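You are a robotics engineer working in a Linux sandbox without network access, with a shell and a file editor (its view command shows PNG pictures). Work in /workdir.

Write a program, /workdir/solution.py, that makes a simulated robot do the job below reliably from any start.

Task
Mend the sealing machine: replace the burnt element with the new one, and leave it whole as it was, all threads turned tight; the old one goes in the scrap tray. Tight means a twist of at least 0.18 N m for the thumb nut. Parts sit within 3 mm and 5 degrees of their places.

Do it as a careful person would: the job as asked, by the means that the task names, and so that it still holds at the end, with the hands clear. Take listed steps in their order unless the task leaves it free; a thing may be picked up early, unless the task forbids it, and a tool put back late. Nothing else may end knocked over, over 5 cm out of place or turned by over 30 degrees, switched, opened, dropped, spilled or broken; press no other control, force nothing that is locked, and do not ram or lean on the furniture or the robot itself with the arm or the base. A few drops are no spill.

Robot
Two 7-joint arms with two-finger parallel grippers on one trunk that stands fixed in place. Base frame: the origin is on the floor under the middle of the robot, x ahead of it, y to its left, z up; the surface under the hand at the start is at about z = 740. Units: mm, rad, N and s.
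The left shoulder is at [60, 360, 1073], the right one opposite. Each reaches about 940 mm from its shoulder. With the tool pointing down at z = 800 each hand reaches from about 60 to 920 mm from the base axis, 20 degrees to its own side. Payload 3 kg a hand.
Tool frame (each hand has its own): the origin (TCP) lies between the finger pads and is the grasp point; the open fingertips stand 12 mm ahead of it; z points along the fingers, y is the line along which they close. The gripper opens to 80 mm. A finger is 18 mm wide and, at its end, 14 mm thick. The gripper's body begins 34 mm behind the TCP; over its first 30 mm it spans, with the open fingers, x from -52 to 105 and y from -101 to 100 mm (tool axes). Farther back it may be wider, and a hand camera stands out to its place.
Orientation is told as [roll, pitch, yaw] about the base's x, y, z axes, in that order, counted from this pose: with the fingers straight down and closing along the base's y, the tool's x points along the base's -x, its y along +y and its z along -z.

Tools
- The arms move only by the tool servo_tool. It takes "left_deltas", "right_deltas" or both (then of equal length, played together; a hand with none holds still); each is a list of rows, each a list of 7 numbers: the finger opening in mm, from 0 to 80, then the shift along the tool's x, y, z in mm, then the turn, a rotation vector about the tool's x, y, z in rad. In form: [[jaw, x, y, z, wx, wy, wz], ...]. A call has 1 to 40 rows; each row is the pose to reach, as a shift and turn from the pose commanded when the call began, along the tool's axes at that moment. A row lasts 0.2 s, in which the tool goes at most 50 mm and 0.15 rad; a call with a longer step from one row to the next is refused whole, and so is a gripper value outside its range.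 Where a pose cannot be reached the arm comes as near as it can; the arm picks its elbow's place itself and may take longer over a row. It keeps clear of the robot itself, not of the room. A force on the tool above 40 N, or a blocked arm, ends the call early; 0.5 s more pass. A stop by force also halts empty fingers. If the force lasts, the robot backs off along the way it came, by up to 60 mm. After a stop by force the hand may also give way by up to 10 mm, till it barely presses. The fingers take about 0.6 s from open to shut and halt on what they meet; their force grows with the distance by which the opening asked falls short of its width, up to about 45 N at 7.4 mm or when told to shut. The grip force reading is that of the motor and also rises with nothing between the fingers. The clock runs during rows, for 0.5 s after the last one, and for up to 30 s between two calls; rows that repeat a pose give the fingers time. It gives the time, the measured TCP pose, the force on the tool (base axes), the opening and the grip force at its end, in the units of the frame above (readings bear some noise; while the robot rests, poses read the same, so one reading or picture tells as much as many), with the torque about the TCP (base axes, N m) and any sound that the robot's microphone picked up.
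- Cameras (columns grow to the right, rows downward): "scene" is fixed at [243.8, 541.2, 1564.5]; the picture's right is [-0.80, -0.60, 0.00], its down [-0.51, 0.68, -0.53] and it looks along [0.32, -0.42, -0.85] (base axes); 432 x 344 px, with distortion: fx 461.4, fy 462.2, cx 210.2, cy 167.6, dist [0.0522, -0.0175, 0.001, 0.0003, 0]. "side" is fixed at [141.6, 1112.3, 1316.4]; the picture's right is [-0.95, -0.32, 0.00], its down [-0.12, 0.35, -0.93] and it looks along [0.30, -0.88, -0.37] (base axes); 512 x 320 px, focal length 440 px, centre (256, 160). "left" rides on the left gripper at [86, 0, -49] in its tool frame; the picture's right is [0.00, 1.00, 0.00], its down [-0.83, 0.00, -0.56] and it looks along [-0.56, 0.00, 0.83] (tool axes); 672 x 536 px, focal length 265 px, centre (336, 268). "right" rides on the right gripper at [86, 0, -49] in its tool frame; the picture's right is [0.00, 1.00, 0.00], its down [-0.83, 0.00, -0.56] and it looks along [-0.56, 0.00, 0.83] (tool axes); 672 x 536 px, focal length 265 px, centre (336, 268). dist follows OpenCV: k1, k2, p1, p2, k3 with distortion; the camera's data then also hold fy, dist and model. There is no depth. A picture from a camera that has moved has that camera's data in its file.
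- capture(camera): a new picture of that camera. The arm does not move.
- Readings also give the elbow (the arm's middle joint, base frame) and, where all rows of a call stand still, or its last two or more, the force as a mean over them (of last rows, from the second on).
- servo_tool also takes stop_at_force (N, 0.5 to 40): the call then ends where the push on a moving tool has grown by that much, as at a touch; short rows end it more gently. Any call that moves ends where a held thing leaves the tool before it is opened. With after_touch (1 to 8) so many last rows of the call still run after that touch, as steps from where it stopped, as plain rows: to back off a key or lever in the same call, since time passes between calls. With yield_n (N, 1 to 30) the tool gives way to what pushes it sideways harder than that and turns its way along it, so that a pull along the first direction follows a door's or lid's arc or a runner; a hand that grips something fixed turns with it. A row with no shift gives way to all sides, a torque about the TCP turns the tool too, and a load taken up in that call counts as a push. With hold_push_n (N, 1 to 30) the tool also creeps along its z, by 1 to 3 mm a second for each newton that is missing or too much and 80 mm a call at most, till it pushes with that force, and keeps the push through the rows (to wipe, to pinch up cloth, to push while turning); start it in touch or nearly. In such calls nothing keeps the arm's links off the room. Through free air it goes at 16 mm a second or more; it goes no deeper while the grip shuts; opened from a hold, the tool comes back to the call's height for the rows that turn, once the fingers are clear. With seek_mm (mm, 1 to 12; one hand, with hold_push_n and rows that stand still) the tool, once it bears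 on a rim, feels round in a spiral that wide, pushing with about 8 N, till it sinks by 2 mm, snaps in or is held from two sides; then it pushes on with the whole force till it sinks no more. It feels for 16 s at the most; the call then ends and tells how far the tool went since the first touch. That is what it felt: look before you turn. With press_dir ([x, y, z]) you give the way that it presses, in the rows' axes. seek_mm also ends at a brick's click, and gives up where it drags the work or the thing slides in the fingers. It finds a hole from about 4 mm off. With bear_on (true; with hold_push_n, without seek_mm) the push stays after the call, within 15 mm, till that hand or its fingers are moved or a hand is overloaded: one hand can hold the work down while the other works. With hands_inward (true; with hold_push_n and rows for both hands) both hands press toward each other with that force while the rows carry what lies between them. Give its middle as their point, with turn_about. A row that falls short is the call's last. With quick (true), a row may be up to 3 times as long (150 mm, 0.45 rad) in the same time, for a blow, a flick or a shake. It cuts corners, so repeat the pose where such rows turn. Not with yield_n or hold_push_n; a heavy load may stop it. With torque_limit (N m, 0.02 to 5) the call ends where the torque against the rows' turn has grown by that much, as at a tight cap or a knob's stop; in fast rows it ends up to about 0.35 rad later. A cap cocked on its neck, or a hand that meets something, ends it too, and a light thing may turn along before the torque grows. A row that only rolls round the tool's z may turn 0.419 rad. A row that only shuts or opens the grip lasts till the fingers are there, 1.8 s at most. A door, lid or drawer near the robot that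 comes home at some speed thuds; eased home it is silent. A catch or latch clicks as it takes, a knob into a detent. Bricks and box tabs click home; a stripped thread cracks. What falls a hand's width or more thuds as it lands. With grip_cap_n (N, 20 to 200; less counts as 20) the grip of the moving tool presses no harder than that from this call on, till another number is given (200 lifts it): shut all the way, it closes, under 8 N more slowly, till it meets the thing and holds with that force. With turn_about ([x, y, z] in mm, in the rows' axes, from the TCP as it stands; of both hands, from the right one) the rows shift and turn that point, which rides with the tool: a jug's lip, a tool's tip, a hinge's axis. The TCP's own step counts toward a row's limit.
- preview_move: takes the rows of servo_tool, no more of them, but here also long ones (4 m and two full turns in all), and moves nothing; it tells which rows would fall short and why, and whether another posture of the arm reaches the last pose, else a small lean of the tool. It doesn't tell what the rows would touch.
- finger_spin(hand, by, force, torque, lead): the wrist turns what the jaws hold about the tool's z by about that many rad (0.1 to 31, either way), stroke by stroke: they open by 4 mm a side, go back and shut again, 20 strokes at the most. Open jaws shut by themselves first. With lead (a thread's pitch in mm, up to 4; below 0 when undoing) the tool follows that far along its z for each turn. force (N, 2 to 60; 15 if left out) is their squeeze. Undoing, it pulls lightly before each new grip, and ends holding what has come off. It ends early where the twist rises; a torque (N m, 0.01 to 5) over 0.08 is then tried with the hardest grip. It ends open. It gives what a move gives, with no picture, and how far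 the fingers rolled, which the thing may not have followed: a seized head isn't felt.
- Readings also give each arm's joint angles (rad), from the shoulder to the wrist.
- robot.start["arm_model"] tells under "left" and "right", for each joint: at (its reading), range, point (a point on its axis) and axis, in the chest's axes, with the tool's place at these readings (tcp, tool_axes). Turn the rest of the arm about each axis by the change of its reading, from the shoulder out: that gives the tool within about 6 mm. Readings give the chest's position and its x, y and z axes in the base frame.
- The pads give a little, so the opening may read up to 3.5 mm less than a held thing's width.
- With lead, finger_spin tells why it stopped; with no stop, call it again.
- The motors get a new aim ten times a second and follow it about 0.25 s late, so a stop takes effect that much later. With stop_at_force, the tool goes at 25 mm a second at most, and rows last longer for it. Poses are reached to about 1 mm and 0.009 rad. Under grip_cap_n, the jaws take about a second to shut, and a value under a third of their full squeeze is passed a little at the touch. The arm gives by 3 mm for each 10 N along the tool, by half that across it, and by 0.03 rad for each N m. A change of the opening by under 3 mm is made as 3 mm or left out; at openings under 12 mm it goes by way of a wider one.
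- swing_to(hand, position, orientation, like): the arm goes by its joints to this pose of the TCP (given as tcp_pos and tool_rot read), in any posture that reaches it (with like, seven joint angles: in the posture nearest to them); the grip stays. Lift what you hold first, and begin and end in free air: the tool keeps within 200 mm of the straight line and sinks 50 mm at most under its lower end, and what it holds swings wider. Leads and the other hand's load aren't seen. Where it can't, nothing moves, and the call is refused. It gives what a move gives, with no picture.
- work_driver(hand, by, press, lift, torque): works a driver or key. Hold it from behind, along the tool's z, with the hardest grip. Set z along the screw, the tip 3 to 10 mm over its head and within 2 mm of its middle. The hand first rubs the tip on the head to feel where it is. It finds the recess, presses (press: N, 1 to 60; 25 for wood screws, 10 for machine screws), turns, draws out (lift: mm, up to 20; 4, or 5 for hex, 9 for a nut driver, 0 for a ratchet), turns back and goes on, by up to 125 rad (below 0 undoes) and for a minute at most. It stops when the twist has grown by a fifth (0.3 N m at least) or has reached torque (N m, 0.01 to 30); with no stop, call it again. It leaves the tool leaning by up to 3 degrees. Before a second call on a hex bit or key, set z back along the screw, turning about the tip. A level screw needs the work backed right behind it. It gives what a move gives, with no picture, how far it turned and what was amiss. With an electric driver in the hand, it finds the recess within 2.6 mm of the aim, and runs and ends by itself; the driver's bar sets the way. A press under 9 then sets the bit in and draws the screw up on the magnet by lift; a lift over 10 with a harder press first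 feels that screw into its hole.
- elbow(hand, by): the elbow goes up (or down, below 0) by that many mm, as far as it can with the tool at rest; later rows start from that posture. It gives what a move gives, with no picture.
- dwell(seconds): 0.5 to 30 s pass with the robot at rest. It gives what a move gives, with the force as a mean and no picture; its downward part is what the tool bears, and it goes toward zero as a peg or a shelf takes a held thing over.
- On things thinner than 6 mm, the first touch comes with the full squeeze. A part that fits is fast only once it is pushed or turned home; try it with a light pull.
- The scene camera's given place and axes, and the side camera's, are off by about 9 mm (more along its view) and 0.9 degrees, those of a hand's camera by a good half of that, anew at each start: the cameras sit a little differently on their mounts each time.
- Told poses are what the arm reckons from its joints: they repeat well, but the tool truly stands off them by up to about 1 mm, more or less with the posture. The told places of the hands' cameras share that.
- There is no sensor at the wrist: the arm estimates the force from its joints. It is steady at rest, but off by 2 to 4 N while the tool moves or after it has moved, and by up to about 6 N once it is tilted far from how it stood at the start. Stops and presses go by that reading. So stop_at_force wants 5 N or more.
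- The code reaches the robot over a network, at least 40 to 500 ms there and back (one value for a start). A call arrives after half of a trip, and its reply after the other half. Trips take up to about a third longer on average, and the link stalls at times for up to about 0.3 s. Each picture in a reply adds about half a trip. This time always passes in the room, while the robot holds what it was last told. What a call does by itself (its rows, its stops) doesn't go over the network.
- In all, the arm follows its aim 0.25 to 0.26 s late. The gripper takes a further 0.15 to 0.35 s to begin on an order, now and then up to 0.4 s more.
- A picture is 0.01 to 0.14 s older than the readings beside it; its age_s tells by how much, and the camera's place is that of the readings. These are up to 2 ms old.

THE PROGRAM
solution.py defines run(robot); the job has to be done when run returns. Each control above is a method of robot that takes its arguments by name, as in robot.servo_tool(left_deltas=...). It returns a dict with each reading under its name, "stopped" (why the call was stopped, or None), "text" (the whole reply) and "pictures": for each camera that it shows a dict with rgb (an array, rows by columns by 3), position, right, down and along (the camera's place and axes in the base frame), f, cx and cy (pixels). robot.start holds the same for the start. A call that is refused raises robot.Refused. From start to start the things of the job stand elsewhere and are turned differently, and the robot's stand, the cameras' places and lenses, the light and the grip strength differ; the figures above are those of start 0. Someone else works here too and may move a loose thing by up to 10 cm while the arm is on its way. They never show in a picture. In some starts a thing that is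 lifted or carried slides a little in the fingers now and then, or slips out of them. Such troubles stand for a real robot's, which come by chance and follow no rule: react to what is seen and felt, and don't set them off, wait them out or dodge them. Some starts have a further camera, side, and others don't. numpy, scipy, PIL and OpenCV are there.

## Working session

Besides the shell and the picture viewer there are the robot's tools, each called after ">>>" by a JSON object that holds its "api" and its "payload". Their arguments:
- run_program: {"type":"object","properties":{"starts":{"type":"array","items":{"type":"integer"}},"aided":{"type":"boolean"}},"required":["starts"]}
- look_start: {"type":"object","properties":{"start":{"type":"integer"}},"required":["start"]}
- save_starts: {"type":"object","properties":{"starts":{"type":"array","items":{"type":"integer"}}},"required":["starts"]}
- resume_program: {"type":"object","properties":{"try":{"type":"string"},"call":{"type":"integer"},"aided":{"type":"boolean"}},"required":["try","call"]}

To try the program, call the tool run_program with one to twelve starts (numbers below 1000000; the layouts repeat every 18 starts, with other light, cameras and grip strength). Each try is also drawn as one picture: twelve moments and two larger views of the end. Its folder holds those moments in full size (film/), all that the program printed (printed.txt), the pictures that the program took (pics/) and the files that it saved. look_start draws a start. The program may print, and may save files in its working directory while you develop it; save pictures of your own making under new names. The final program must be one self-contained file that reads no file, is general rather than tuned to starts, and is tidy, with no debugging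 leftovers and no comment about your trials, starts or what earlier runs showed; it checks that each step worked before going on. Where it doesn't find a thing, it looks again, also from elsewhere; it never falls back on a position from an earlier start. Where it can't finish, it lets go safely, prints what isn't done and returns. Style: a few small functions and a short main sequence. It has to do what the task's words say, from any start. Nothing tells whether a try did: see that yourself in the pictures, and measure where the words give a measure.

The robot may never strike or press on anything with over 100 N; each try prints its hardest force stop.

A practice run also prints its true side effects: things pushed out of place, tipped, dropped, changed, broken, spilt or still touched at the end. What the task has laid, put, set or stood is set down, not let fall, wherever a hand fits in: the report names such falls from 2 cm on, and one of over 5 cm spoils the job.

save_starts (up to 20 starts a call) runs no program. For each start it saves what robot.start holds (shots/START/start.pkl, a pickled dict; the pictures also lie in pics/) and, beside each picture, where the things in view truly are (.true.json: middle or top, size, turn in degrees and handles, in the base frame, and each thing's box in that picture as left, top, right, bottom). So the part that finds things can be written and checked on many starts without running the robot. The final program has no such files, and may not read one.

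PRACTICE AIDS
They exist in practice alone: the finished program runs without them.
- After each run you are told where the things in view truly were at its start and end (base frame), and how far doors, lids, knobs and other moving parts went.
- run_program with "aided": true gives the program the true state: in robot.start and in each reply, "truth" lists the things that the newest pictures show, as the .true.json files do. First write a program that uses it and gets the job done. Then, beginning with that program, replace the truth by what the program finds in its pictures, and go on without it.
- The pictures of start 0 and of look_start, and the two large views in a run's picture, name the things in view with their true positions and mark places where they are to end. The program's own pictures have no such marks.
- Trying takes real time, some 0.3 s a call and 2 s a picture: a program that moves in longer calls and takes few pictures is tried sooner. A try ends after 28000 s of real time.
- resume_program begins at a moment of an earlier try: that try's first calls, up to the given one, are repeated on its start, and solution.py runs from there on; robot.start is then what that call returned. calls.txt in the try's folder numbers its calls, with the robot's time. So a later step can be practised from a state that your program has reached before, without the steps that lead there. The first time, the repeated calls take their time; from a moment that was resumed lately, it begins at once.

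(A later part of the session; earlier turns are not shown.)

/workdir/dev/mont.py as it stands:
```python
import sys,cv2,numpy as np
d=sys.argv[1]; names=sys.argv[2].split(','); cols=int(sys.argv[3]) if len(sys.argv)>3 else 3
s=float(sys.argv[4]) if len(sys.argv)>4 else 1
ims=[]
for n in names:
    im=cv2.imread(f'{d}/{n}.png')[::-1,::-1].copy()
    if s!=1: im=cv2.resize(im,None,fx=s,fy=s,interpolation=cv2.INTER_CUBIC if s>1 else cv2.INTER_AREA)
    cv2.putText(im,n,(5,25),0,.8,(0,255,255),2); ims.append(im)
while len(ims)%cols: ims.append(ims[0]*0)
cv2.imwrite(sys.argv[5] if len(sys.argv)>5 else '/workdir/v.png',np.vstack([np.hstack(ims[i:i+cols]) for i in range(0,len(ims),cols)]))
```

```bash
cd /workdir; head -30 runs/006_start0/printed.txt
```

```text
left go [625.8 138.2 889. ] err [ 0.2 -1.4  0.4] [-0.006 -0.002  0.001] F [0.5 1.9 0.9] T [-0.06 -0.09 -0.16] w 38.4 t 59.9
left go [625.8 138.2 849. ] err [ 0.3 -1.3  0.3] [-0.002  0.001 -0.002] F [-1.4  1.7  1.2] T [ 0.   -0.2  -0.11] w 38.4 t 65.3
left go [625.8 138.2 819. ] err [ 1.1 -0.5  1.2] [-0.002  0.001 -0.002] F [0.  3.9 4.3] T [-0.23 -0.14 -0.14] w 38.4 t 66.4
0 t 69.6 [-1.  -0.4  1.2] [-5.6  2.   5.6] [-0.04 -0.23 -0.13] 24.2 []
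   pull [-1.  -0.4 -0.8] [-4.3  1.5  3.9] [ 0.16 -0.13 -0.16]
  nuts [([626.0, 138.0, 809.0], 104.0, 0), ([521.0, -72.0, 809.0], -116.0, 0)] [([573.0, 33.0, 805.0], -116.0)]
1 t 77.6 [ 0.4 -0.1 -0.3] [-0.6  2.3  1.7] [-0.03 -0.09 -0.02] 0.0 []
   pull [ 0.3 -0.8 -0.2] [-2.   0.6  1.2] [ 0.15 -0.24 -0.23]
  nuts [([595.0, 148.0, 809.0], 68.0, 0), ([514.0, -72.0, 809.0], -110.0, 0)] [([555.0, 38.0, 805.0], -110.0)]
2 t 85.7 [ 0.3 -0.6 -0.4] [-2.6  1.5  0.7] [-0.06 -0.35 -0.07] 0.0 []
   pull [ 0.4 -0.8 -0.5] [0.6 1.  1.1] [ 0.05 -0.04 -0.18]
  nuts [([578.0, 156.0, 809.0], 75.0, 0), ([512.0, -69.0, 809.0], -106.0, 0)] [([545.0, 44.0, 805.0], -106.0)]
3 t 93.7 [ 1.1 -0.5  0.1] [-0.6  1.   2. ] [-0.12 -0.26 -0.14] 0.0 []
   pull [ 0.7 -0.4 -0.1] [0.9 1.1 1.9] [-0.2  -0.06 -0.02]
  nuts [([578.0, 156.0, 809.0], 75.0, 0), ([512.0, -69.0, 809.0], -106.0, 0)] [([545.0, 44.0, 805.0], -106.0)]
4 t 101.6 [ 0.3 -0.7 -0.6] [-2.8  3.2  2.2] [-0.34 -0.25 -0.03] 0.0 []
   pull [ 0.4 -0.7 -0.4] [-2.   1.1  1.5] [-0.13 -0.31 -0.16]
  nuts [([578.0, 156.0, 809.0], 75.0, 0), ([512.0, -69.0, 809.0], -106.0, 0)] [([545.0, 44.0, 805.0], -106.0)]
5 t 109.6 [ 0.8 -0.7 -0.4] [-1.5  1.4  2.7] [-0.05 -0.24 -0.2 ] 0.0 []
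   pull [ 0.4 -0.9 -0.5] [-0.1  1.   2.1] [-0.06 -0.04 -0.18]
  nuts [([577.0, 156.0, 809.0], 76.0, 0), ([512.0, -69.0, 809.0], -106.0, 0)] [([544.0, 44.0, 805.0], -106.0)]
6 t 117.7 [ 0.1 -0.6 -0.2] [-2.6  1.8  0.5] [-0.13 -0.45 -0.12] 0.0 []
   pull [ 0.5 -0.8 -0.7] [-1.9  1.2 -0.6] [-0.04 -0.35 -0.17]
  nuts [([577.0, 156.0, 809.0], 76.0, 0), ([512.0, -69.0, 809.0], -106.0, 0)] [([544.0, 44.0, 805.0], -106.0)]
7 t 125.5 [ 0.9 -0.8  0. ] [-1.2  1.5  2. ] [-0.13 -0.32 -0.22] 0.0 []
   pull [ 0.8 -1.  -0.9] [-1.5  2.1  0.5] [-0.17 -0.22 -0.27]
8 t 133.4 [ 0.3 -0.8 -0.3] [-1.2  1.   1.3] [-0.04 -0.15 -0.16] 0.0 []
   pull [ 0.5 -1.1 -0.1] [0.  1.1 1.2] [-0.02 -0.07 -0.23]
  nuts [([577.0, 156.0, 809.0], 76.0, 0), ([512.0, -69.0, 809.0], -106.0, 0)] [([544.0, 44.0, 805.0], -106.0)]
9 t 141.5 [-0.  -0.4 -0.9] [-1.2  1.2  1.4] [-0.13 -0.19 -0.05] 0.0 []
```

```bash
cd /workdir; ls runs/006_start0/film; python3 dev/mont.py runs/006_start0 d0,d1,d2 3 .8; python3 - <<'EOF'
import cv2,numpy as np
a=cv2.imread('/workdir/v.png'); b=cv2.imread('/workdir/runs/006_start0/film.png'); print(b.shape)
b=cv2.resize(b,(a.shape[1],b.shape[0]*a.shape[1]//b.shape[1])); cv2.imwrite('/workdir/v.png',np.vstack([a,b]))
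EOF
```

```text
00_57s.png
01_71s.png
02_86s.png
03_94s.png
04_110s.png
05_126s.png
06_142s.png
07_157s.png
08_178s.png
09_189s.png
10_213s.png
11_225s.png
(1000, 1280, 3)
```

View /workdir/v.png

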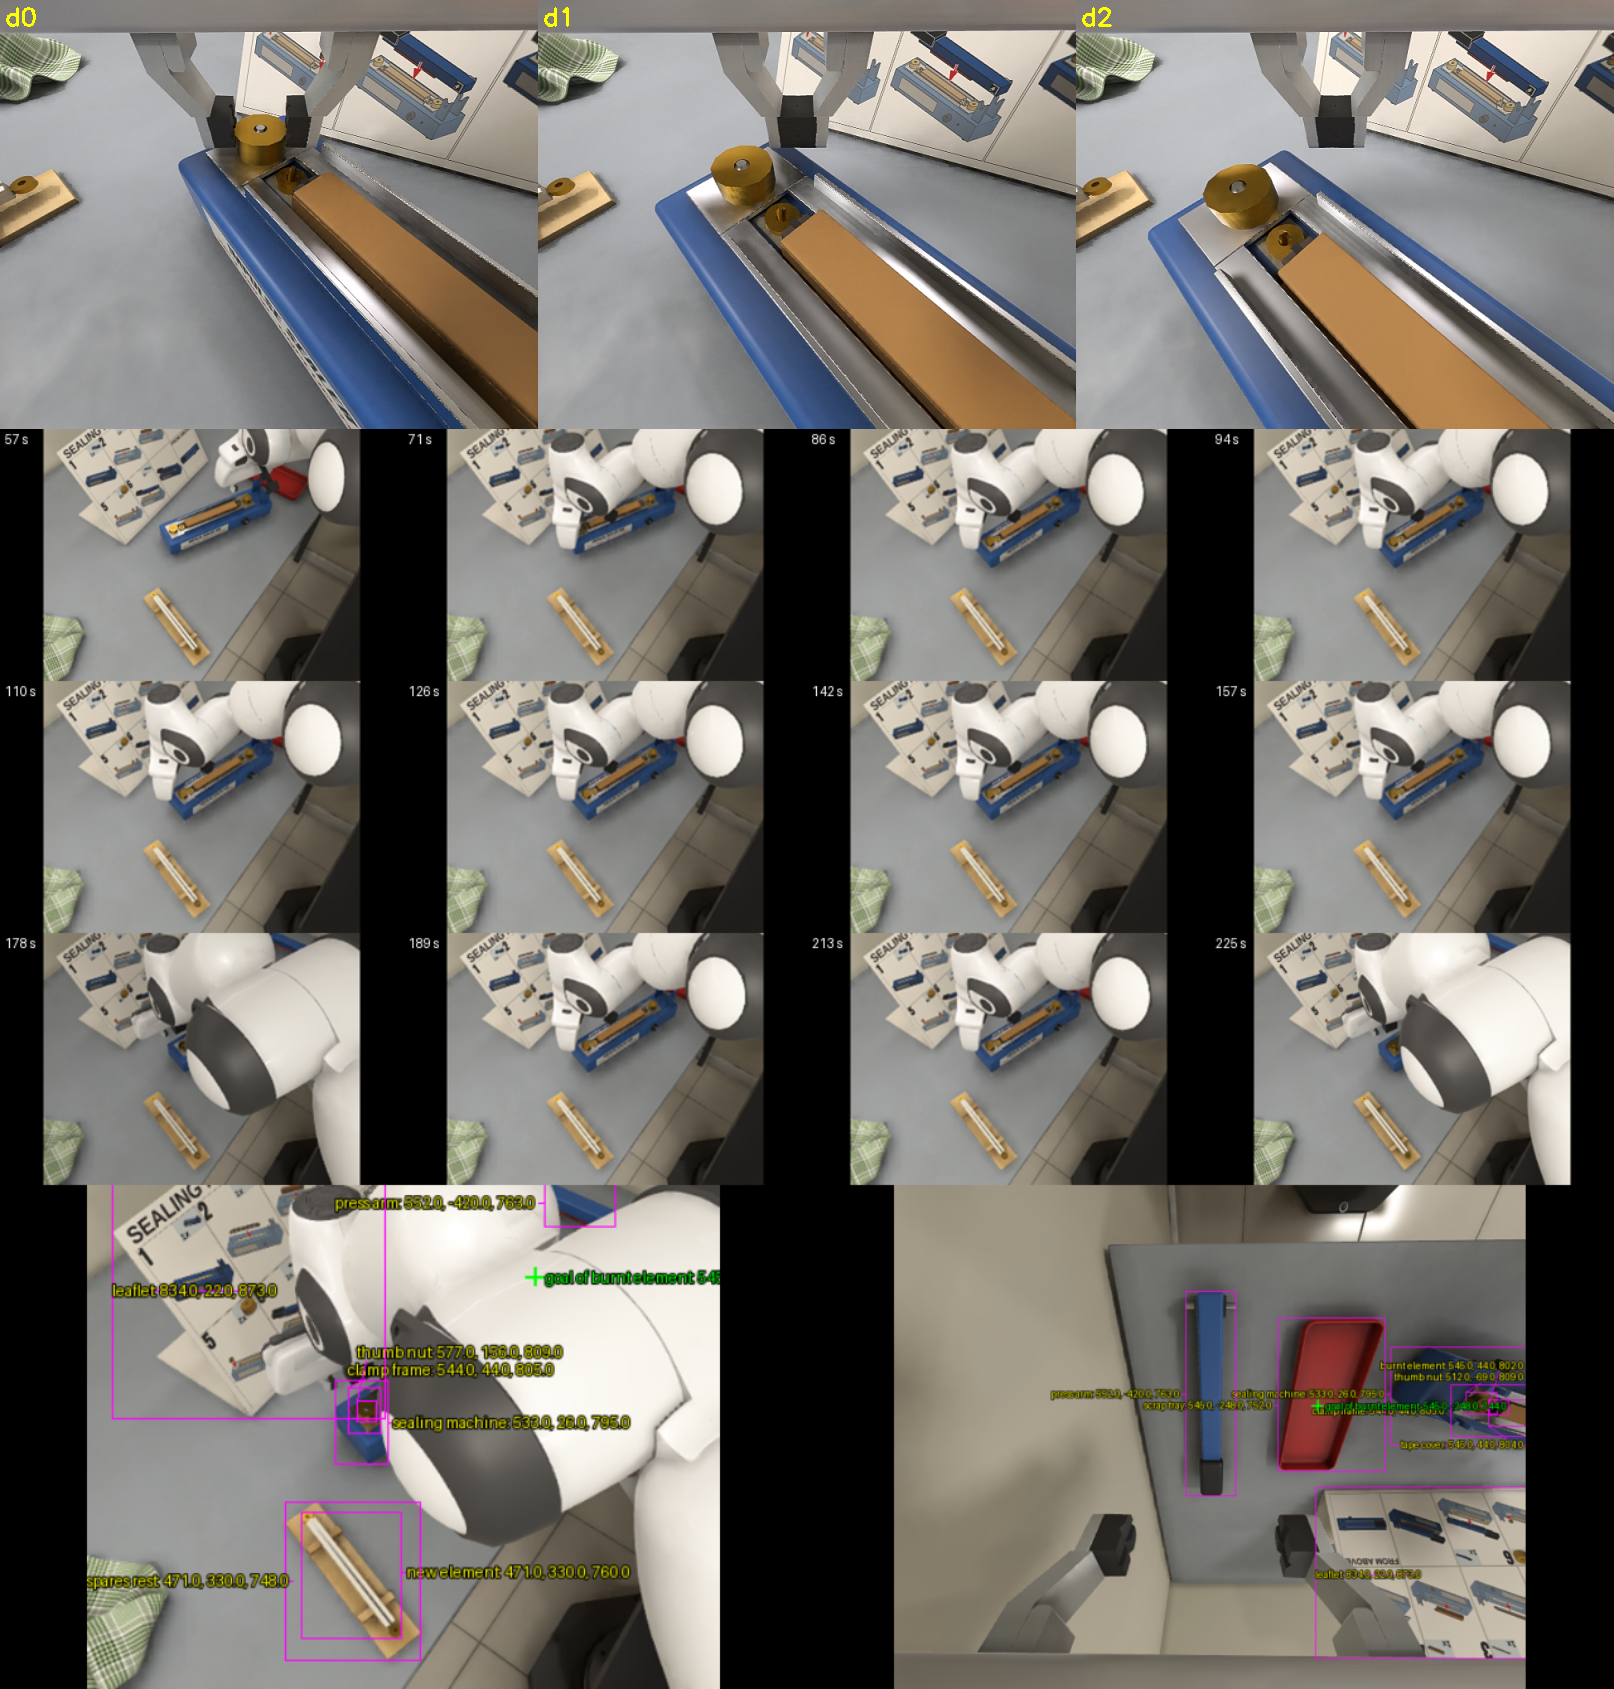

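```bash
cd /workdir; cat > dev/meas.py <<'EOF'
"""parametric multi-view edge fit, for measuring shapes"""
import numpy as np, cv2, pickle
from scipy.spatial.transform import Rotation as Rot
from scipy.ndimage import map_coordinates
def T(R=np.eye(3),p=(0,0,0)):
    M=np.eye(4); M[:3,:3]=R; M[:3,3]=p; return M
def se(v): return T(Rot.from_rotvec(v[3:]).as_matrix(),v[:3])
def ap(M,P): return P@M[:3,:3].T+M[:3,3]
def load(f,hand='L'):
    d=pickle.load(open(f+'.pkl','rb')); p=d['pic']
    R=Rot.from_matrix(np.stack([p['right'],p['down'],p['along']],1)).as_matrix()
    return dict(name=f,rgb=p['rgb'],C=T(R,p['position']),f=p['f'],c=np.array([p['cx'],p['cy']]),hand=hand,tool=T(d['R'],d['p']),truth=d['truth'],
                g=cv2.GaussianBlur(np.sqrt(p['rgb'].astype('f4')+4)*12,(0,0),.6))
def pr(v,Pc): return v['c']+v['f']*Pc[...,:2]/Pc[...,2:]
def prim_edges(pr_,eye,counts=None):
    """returns list of (N,3) polylines + flags"""
    out=[]
    if pr_[0]=='box':
        b=np.array(pr_[1],float).reshape(3,2); r=pr_[2] if len(pr_)>2 else 0
        for a in range(3):
            i,j=(a+1)%3,(a+2)%3
            for si in (0,1):
                for sj in (0,1):
                    s=np.zeros(3); s[i]=2*si-1; s[j]=2*sj-1
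                    A=np.zeros(3); A[i]=b[i,si]; A[j]=b[j,sj]; A=A-r*s; B=A.copy(); A[a]=b[a,0]+r; B[a]=b[a,1]-r
                    fi=(eye[i]-b[i,si])*s[i]>0; fj=(eye[j]-b[j,sj])*s[j]>0
                    ok=(fi!=fj) if r else (fi or fj)
                    if r:
                        n=np.cross(np.eye(3)[a],eye-A); n/=np.linalg.norm(n); n*=np.sign(n@s); A=A+r*n; B=B+r*n
                    out.append(('l',A,B,ok))
    elif pr_[0] in('cyl','ycyl'):
        cx,cy,r,z0,z1=pr_[1]; perm=[0,1,2] if pr_[0]=='cyl' else [0,2,1]
        e=eye[perm]; d=e[:2]-[cx,cy]; D=np.hypot(*d); th=np.arctan2(d[1],d[0]); al=np.arccos(min(1,r/D))
        for z,vis in ((z1,e[2]>z1),(z0,e[2]<z0)):
            out.append(('c',np.array([cx,cy,z]),(r,th,np.pi if vis else al,perm),vis or al>.1))
        for s in (-1,1):
            q=np.array([cx+r*np.cos(th+s*al),cy+r*np.sin(th+s*al)])
            out.append(('l',np.r_[q,z0][perm],np.r_[q,z1][perm],al>.1))
    elif pr_[0]=='line': out.append(('l',np.array(pr_[1],float),np.array(pr_[2],float),True))
    elif pr_[0]=='ring': out.append(('c',np.array(pr_[1],float),(pr_[2],0,np.pi,[0,1,2]),True))
    return out
def elen(e): return np.linalg.norm(e[2]-e[1]) if e[0]=='l' else 2*e[2][2]*e[2][0]
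def epts(e,t):
    if e[0]=='l': return e[1]+t[:,None]*(e[2]-e[1])
    r,th,al,perm=e[2]; a=th+al*(2*t-1); return (e[1]+r*np.stack([np.cos(a),np.sin(a),0*a],1))[:,perm]
def hidden(P,eye,prims,m=.25):
    h=np.zeros(len(P),bool); D=eye-P
    for p in prims:
        if p[0]=='box':
            b=np.array(p[1],float).reshape(3,2); s=m+(p[2]*.6 if len(p)>2 else 0)
            t0=(b[:,0]+s-P)/(D+1e-9); t1=(b[:,1]-s-P)/(D+1e-9)
            if (b[:,1]-b[:,0]<2*s).any(): continue
            lo=np.minimum(t0,t1).max(1); hi=np.maximum(t0,t1).min(1); h|=(hi>np.maximum(lo,0))&(lo<1)
        elif p[0] in('cyl','ycyl'):
            cx,cy,r,z0,z1=p[1]; perm=[0,1,2] if p[0]=='cyl' else [0,2,1]; Q=P[:,perm]; E=D[:,perm]
            o=Q[:,:2]-[cx,cy]; a=(E[:,:2]**2).sum(1)+1e-9; b=(o*E[:,:2]).sum(1); c=(o**2).sum(1)-(r-m)**2; dd=b*b-a*c; sq=np.sqrt(np.maximum(dd,0))
            t0=(z0+m-Q[:,2])/(E[:,2]+1e-9); t1=(z1-m-Q[:,2])/(E[:,2]+1e-9)
            lo=np.maximum((-b-sq)/a,np.minimum(t0,t1)); hi=np.minimum((-b+sq)/a,np.maximum(t0,t1)); h|=(dd>0)&(hi>np.maximum(lo,0))&(lo<1)
    return h
def fingermask(uv,w=80):
    x=np.abs(uv[:,0]-336)-(w-80)*1.27; y=uv[:,1]
    return (y>490)|((y>345)&(x>92+np.maximum(0,y-425)*1.0)&(x<175+(y-345)*.95))
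class Fit:
    """scene(P,view)-> list of (pose 4x4, prims); cam(P,view)->4x4"""
    def __init__(s,views,P,scene,cam): s.V,s.P,s.scene,s.cam=views,P,scene,cam
    def plan(s,v):
        C=s.cam(s.P,v); Ci=np.linalg.inv(C); sc=s.scene(s.P,v); pl=[]
        for k,(M,prims) in enumerate(sc):
            eye=ap(np.linalg.inv(M),C[:3,3])
            for i,p in enumerate(prims):
                if len(p)>3 and p[3]=='occ': continue
                for j,e in enumerate(prim_edges(p,eye)):
                    if not e[3] or elen(e)<.5: continue
                    dist=np.linalg.norm(epts(e,np.array([.5]))[0]-eye); n=int(np.clip(elen(e)*265/dist/3,2,40))
                    t=(np.arange(n)+.5)/n; Pw=ap(M,epts(e,t)); Pc=ap(Ci,Pw); ok=Pc[:,2]>15; uv=pr(v,Pc)
                    ok&=(uv[:,0]>6)&(uv[:,0]<665)&(uv[:,1]>6)&(uv[:,1]<528)
                    if not(len(p)>3 and p[3]=='tool'): ok&=~fingermask(uv,v.get('w',80))
                    for M2,pr2 in sc:
                        Mi=np.linalg.inv(M2); ok&=~hidden(ap(Mi,Pw),ap(Mi,C[:3,3]),pr2)
                    if ok.any(): pl.append((k,i,j,t[ok]))
        return pl
    def pts(s,P,v,pl,dt=0):
        C=s.cam(P,v); Ci=np.linalg.inv(C); sc=s.scene(P,v); cache={}; out=[]
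        for k,i,j,t in pl:
            if (k,i) not in cache: M=sc[k][0]; cache[k,i]=(Ci@M,prim_edges(sc[k][1][i],ap(np.linalg.inv(M),C[:3,3])))
            M,E=cache[k,i]; out.append(ap(M,epts(E[j],t+dt)))
        return pr(v,np.vstack(out)) if out else np.zeros((0,2))
    def search(s,v,pl,rng):
        uv=s.pts(s.P,v,pl); tg=s.pts(s.P,v,pl,1e-3)-uv; tg/=np.linalg.norm(tg,axis=1,keepdims=True)+1e-12; n=tg[:,::-1]*[1,-1]
        o=np.arange(-rng-1,rng+1.01,.25); prof=0
        for a in(-1,0,1):
            Q=(uv[:,None]+o[None,:,None]*n[:,None]+a*tg[:,None]).astype('f4'); prof=prof+cv2.remap(v['g'],Q[...,0],Q[...,1],cv2.INTER_CUBIC)/3
        g=np.linalg.norm(prof[:,4:]-prof[:,:-4],axis=2); o=o[2:-2]
        pk=(g[:,1:-1]>=g[:,2:])&(g[:,1:-1]>g[:,:-2]); sc=np.where(pk,g[:,1:-1],0)*np.exp(-.5*(o[1:-1]/(rng*.7))**2)
        k=sc.argmax(1)+1; I=np.arange(len(k)); a,b,c=g[I,k-1],g[I,k],g[I,k+1]
        d=o[k]+.25*.5*(a-c)/np.minimum(a-2*b+c,-1e-6); w=np.clip((b-3)/12,0,1)*(sc.max(1)>0)
        return uv,n,np.where(w>0,d,0),w
    def step(s,free,rng,sig,prior=None):
        H=np.zeros((len(free),)*2); g=np.zeros(len(free)); rs=[]; data=[]
        for v in s.V:
            pl=s.plan(v)
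            if not pl: continue
            uv,n,d,w=s.search(v,pl,rng); J=np.zeros((len(d),len(free)))
            for i,k in enumerate(free):
                if '@' in k and not k.endswith('@'+v['name']): continue
                P=dict(s.P); P[k]+=1e-3; J[:,i]=((s.pts(P,v,pl)-uv)*n).sum(1)/1e-3
            data.append((J,d,w))
        J,d,w=[np.concatenate(x) for x in zip(*data)]; x=np.zeros(len(free))
        pw=np.array([1/prior[k][1]**2 if prior and k in prior else 0 for k in free]); p0=np.array([prior[k][0]-s.P[k] if prior and k in prior else 0 for k in free])
        for it in range(8):
            r=d-J@x; ww=w/(1+(r/sig)**2)**2/4; A=J.T@(J*ww[:,None])+np.diag(pw+.05); x=np.linalg.solve(A,J.T@(ww*d)+pw*p0)
        for k,dx in zip(free,x): s.P[k]+=dx
        s.sd=dict(zip(free,np.sqrt(np.diag(np.linalg.inv(A))))); return np.median(np.abs(r[w>.3])),len(r)
    def draw(s,v,box=None,z=3):
        im=v['rgb'][...,::-1]; uv=s.pts(s.P,v,s.plan(v))
        if box is None: lo=np.maximum(uv.min(0)-12,0).astype(int); hi=np.minimum(uv.max(0)+12,[672,536]).astype(int)
        else: lo,hi=np.array(box[:2]),np.array(box[2:])
        im=cv2.resize(im[lo[1]:hi[1],lo[0]:hi[0]],None,fx=z,fy=z,interpolation=cv2.INTER_CUBIC)
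        for q in (uv-lo+.5)*z-.5: cv2.circle(im,(int(q[0]*16),int(q[1]*16)),16,(0,255,0),-1,cv2.LINE_AA,4)
        return im[::-1,::-1]
def vec(P,k,suf=''): return np.array([P.get(k+a+suf,0) for a in('x','y','z')]+[P.get(k+a+suf,0)/200 for a in 'abc'])
def keys(k,suf=''): return [k+a+suf for a in 'xyzabc']
def tile(ims,W=2000):
    rows=[];cur=[];w=0
    for im in ims:
        if w+im.shape[1]>W and cur: rows.append(cur); cur=[]; w=0
        cur.append(im); w+=im.shape[1]
    rows.append(cur); W=max(sum(i.shape[1] for i in r) for r in rows); out=[]
    for r in rows:
        h=max(i.shape[0] for i in r); o=np.zeros((h,W,3),np.uint8); x=0
        for i in r: o[:i.shape[0],x:x+i.shape[1]]=i; x+=i.shape[1]
        out.append(o)
    return np.vstack(out)
EOF
cat > dev/fit1.py <<'EOF'
import sys; sys.path.insert(0,'/workdir/dev')
from meas import *
V=[load(f'/workdir/runs/003_start0/b{i}') for i in range(9)]
P=dict(mx=574,my=33.3,mz=0,myaw=-116.3,b0=-145,b1=185,bw=40,bz0=744,bz1=798,br=3,nu=117,nr=12.8,cu=80,cw=9.5,cz=811,fu=133,fw=24,fz=803,fi=101,gu=95,gz=810,gi=22.5,k0=147,k1=175,kv0=22,kv1=28,kz=851,sz=816,sr=3)
for k in keys('L'): P[k]=0
for v in V:
    for k in keys('d','@'+v['name']): P[k]=0
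def cam(P,v): return v['C']@se(vec(P,'L'))@se(vec(P,'d','@'+v['name']))
def scene(P,v):
    g=lambda *a:[(-P[x[1:]] if x[0]=='-' else P[x]) if isinstance(x,str) else x for x in a]
    M=T(Rot.from_euler('z',P['myaw'],degrees=True).as_matrix(),g('mx','my','mz'))
    pr=[('box',g('b0','b1','-bw','bw','bz0','bz1'),P['br']),('cyl',g('nu',0,'nr',803,815)),('cyl',g('-nu',0,'nr',803,815)),
        ('box',g('-cu','cu','-cw','cw',801,'cz')),('box',g('fi','fu','-fw','fw',800,'fz')),('box',g('-fu','-fi','-fw','fw',800,'fz')),
        ('box',g('-gu','gu','gi','fw',803,'gz')),('box',g('-gu','gu','-fw','-gi',803,'gz')),
        ('box',g('k0','k1','kv0','kv1',798,'kz')),('box',g('k0','k1','-kv1','-kv0',798,'kz'))]
    return [(M,pr)]
F=Fit(V,P,scene,cam)
if __name__=='__main__':
    base=keys('L')+['mx','my','myaw']
    for rng,sig in((12,6),(10,4),(8,3),(5,2),(4,1.5)): print(F.step(base,rng,sig))
    dv=[k for k in P if '@' in k]; prior={k:(0,.4) for k in dv}
    sh='b0 b1 bw bz0 bz1 nu nr cu cw cz fu fw fz gu gz k0 k1 kv0 kv1 kz'.split()
    for rng,sig in((5,2),(4,1.5),(3,1),(3,.8),(2,.6)): print(F.step(base+sh+dv,rng,sig,prior))
    print({k:round(v,2) for k,v in P.items() if '@' not in k})
    pickle.dump(P,open('/workdir/dev/P1.pkl','wb'))
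    cv2.imwrite('/workdir/v.png',tile([F.draw(V[i],z=2.5) for i in(2,4,6,8,5)]))
EOF
time python3 dev/fit1.py
```

```text
(np.float64(1.946138963959052), 7514)
(np.float64(1.3923314303059535), 7539)
(np.float64(1.22223915093975), 7556)
(np.float64(1.0586943197696765), 7559)
(np.float64(0.9613725491136474), 7561)
(np.float64(0.4647682065663723), 7560)
(np.float64(0.41192753096520274), 7496)
(np.float64(0.3759247668925555), 7493)
(np.float64(0.35024614072755217), 7489)
(np.float64(0.30880578299540795), 7486)
{'mx': np.float64(573.17), 'my': np.float64(34.06), 'mz': 0, 'myaw': np.float64(-116.47), 'b0': np.float64(-143.57), 'b1': np.float64(182.88), 'bw': np.float64(39.19), 'bz0': np.float64(749.81), 'bz1': np.float64(797.86), 'br': 3, 'nu': np.float64(116.42), 'nr': np.float64(12.6), 'cu': np.float64(79.5), 'cw': np.float64(10.29), 'cz': np.float64(810.75), 'fu': np.float64(132.11), 'fw': np.float64(23.79), 'fz': np.float64(802.91), 'fi': 101, 'gu': np.float64(94.29), 'gz': np.float64(810.4), 'gi': 22.5, 'k0': np.float64(148.57), 'k1': np.float64(175.76), 'kv0': np.float64(19.94), 'kv1': np.float64(25.64), 'kz': np.float64(851.03), 'sz': 816, 'sr': 3, 'Lx': np.float64(-4.13), 'Ly': np.float64(0.08), 'Lz': np.float64(-7.6), 'La': np.float64(-0.21), 'Lb': np.float64(0.54), 'Lc': np.float64(1.17)}
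real	0m6.904s
user	0m7.475s
sys	0m0.145s
```

View /workdir/v.png

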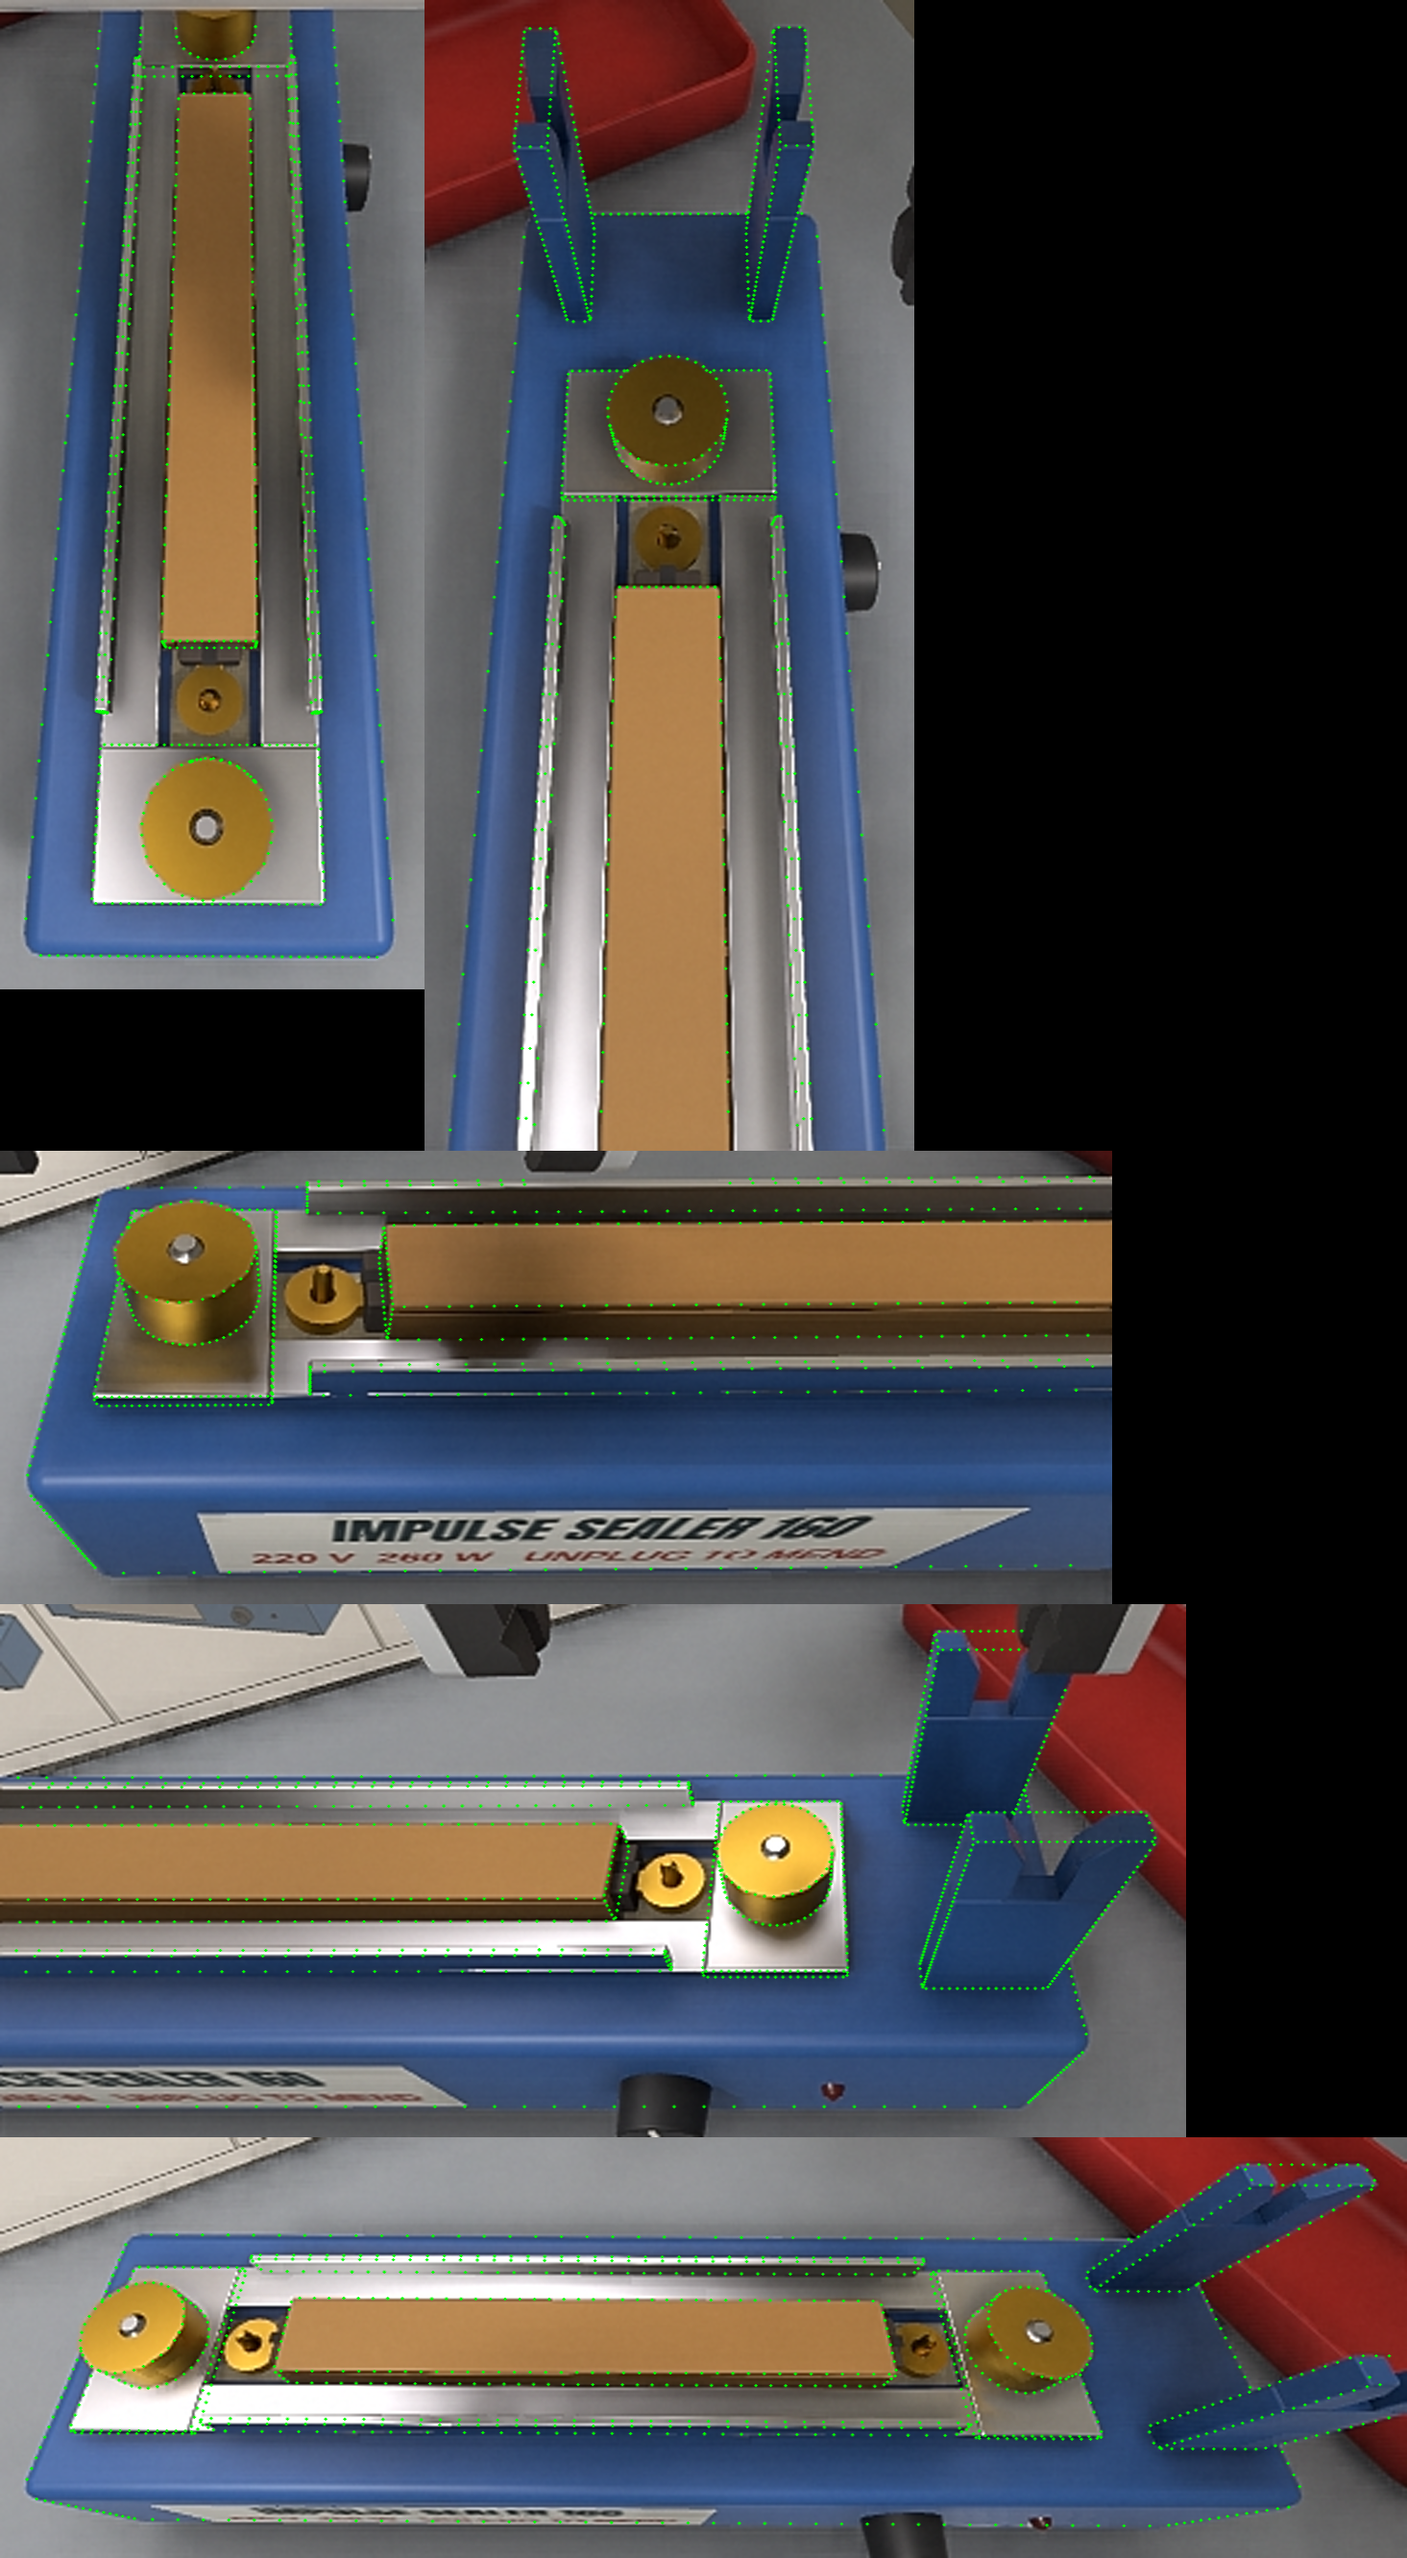

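```bash
cd /workdir; cat > dev/fit2.py <<'EOF'
import sys; sys.path.insert(0,'/workdir/dev')
from fit1 import *
P.update(pickle.load(open('/workdir/dev/P1.pkl','rb'))); P['f']=264.9
def cam2(P,v):
    return v['C']@se(vec(P,'L'))@se(vec(P,'d','@'+v['name']))@np.diag([264.9/P['f'],264.9/P['f'],1,1])
F.cam=cam2
base=keys('L')+['mx','my','myaw']; dv=[k for k in P if '@' in k]; prior={k:(0,.4) for k in dv}
sh='b0 b1 bw bz0 bz1 nu nr cu cw cz fu fw fz gu gz k0 k1 kv0 kv1 kz'.split()
for fr in (['mz'],['mz','f']):
    for rng,sig in((3,1),(3,.8),(2,.6),(2,.6),(2,.6),(2,.5)): r=F.step(base+sh+dv+fr,rng,sig,prior)
    print(r,{k:float(round(v,2)) for k,v in P.items() if '@' not in k}); print({k:float(round(F.sd[k],2)) for k in base+fr})
    for v in V: print(np.round([P[k] for k in keys('d','@'+v['name'])],2))
pickle.dump(P,open('/workdir/dev/P2.pkl','wb'))
v=V[2]; Ct=np.linalg.inv(v['tool'])@v['C']@se(vec(P,'L')); print(Ct.round(4), (np.linalg.inv(v['tool'])@v['C']).round(4))
Y,Z=np.meshgrid(np.arange(-80,80,.1),np.arange(-45,20,.1)); ims=[]
for v in (V[1],load('/workdir/runs/006_start0/d0')):
    uv=pr(dict(v,f=P['f']),ap(np.linalg.inv(Ct),np.stack([0*Y+9,Y,Z],-1))).astype('f4'); im=cv2.remap(v['rgb'][...,::-1],uv[...,0],uv[...,1],cv2.INTER_CUBIC)
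    im=(255*(im/255.)**.7).astype('u1')
    for y in range(-80,80,10): im[:,(y+80)*10]=(0,255,0); cv2.putText(im,str(y),((y+80)*10,640),0,.5,(0,0,255))
    for z in range(-40,20,10): im[(z+45)*10]=(0,255,0); cv2.putText(im,str(z),(0,(z+45)*10),0,.5,(0,0,255))
    ims.append(im)
cv2.imwrite('/workdir/v.png',np.vstack(ims))
EOF
time python3 dev/fit2.py
```

```text
(np.float64(0.29589341089032445), 7486) {'mx': 573.46, 'my': 34.18, 'mz': -2.13, 'myaw': -116.47, 'b0': -143.59, 'b1': 182.94, 'bw': 39.19, 'bz0': 749.91, 'bz1': 797.9, 'br': 3.0, 'nu': 116.46, 'nr': 12.59, 'cu': 79.54, 'cw': 10.28, 'cz': 810.78, 'fu': 132.23, 'fw': 23.8, 'fz': 802.88, 'fi': 101.0, 'gu': 94.32, 'gz': 810.45, 'gi': 22.5, 'k0': 148.66, 'k1': 175.83, 'kv0': 19.96, 'kv1': 25.66, 'kz': 851.09, 'sz': 816.0, 'sr': 3.0, 'Lx': -3.9, 'Ly': -0.95, 'Lz': -5.74, 'La': -0.31, 'Lb': 0.52, 'Lc': 1.15, 'f': 264.9}
{'Lx': 0.35, 'Ly': 0.61, 'Lz': 1.09, 'La': 0.27, 'Lb': 0.33, 'Lc': 0.41, 'mx': 0.28, 'my': 0.24, 'myaw': 0.12, 'mz': 1.16}
[ 0.03 -0.03  0.02  0.1   0.03  0.03]
[ 0.05  0.11 -0.09 -0.04  0.01  0.03]
[-0.11 -0.01 -0.05 -0.02 -0.06 -0.03]
[ 0.02  0.05  0.11 -0.01  0.03  0.01]
[ 0.04 -0.09 -0.02  0.03  0.07  0.09]
[ 0.07 -0.01  0.03 -0.06  0.06 -0.02]
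[-0.52 -0.12 -0.1   0.08 -0.33 -0.02]
[ 0.08  0.19  0.13 -0.11 -0.04 -0.07]
[ 0.35 -0.09 -0.04  0.03  0.24 -0.03]
(np.float64(0.29441914741770764), 7481) {'mx': 573.46, 'my': 34.17, 'mz': -2.16, 'myaw': -116.46, 'b0': -143.47, 'b1': 182.78, 'bw': 39.15, 'bz0': 749.99, 'bz1': 797.91, 'br': 3.0, 'nu': 116.37, 'nr': 12.59, 'cu': 79.49, 'cw': 10.28, 'cz': 810.76, 'fu': 132.14, 'fw': 23.78, 'fz': 802.86, 'fi': 101.0, 'gu': 94.27, 'gz': 810.42, 'gi': 22.5, 'k0': 148.58, 'k1': 175.72, 'kv0': 19.95, 'kv1': 25.65, 'kz': 851.07, 'sz': 816.0, 'sr': 3.0, 'Lx': -3.91, 'Ly': -1.01, 'Lz': -6.01, 'La': -0.39, 'Lb': 0.53, 'Lc': 1.14, 'f': 265.69}
{'Lx': 0.36, 'Ly': 0.61, 'Lz': 1.28, 'La': 0.3, 'Lb': 0.33, 'Lc': 0.41, 'mx': 0.29, 'my': 0.25, 'myaw': 0.12, 'mz': 1.16, 'f': 0.98}
[ 0.03 -0.05 -0.03  0.1   0.03  0.04]
[ 0.05  0.15 -0.08 -0.07  0.01  0.02]
[-0.12  0.03 -0.03 -0.05 -0.06 -0.03]
[ 0.02  0.05  0.07 -0.01  0.03  0.01]
[ 0.04 -0.12  0.    0.05  0.07  0.09]
[ 0.07 -0.03 -0.01 -0.05  0.06 -0.02]
[-0.56 -0.12 -0.07  0.09 -0.36 -0.02]
[ 0.08  0.19  0.18 -0.11 -0.04 -0.06]
[ 0.39 -0.09 -0.03  0.04  0.27 -0.04]
[[-3.70000e-03 -8.26000e-01 -5.63700e-01  9.00768e+01]
 [ 1.00000e+00 -6.40000e-03  2.90000e-03 -3.94990e+00]
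 [-6.00000e-03 -5.63600e-01  8.26000e-01 -5.36987e+01]
 [ 0.00000e+00  0.00000e+00  0.00000e+00  1.00000e+00]] [[-4.00000e-04 -8.27100e-01 -5.62100e-01  8.58585e+01]
 [ 1.00000e+00 -7.00000e-04  2.00000e-04 -4.36000e-02]
 [-6.00000e-04 -5.62100e-01  8.27100e-01 -4.92943e+01]
 [ 0.00000e+00  0.00000e+00  0.00000e+00  1.00000e+00]]
real	0m9.474s
user	0m10.977s
sys	0m0.259s
```

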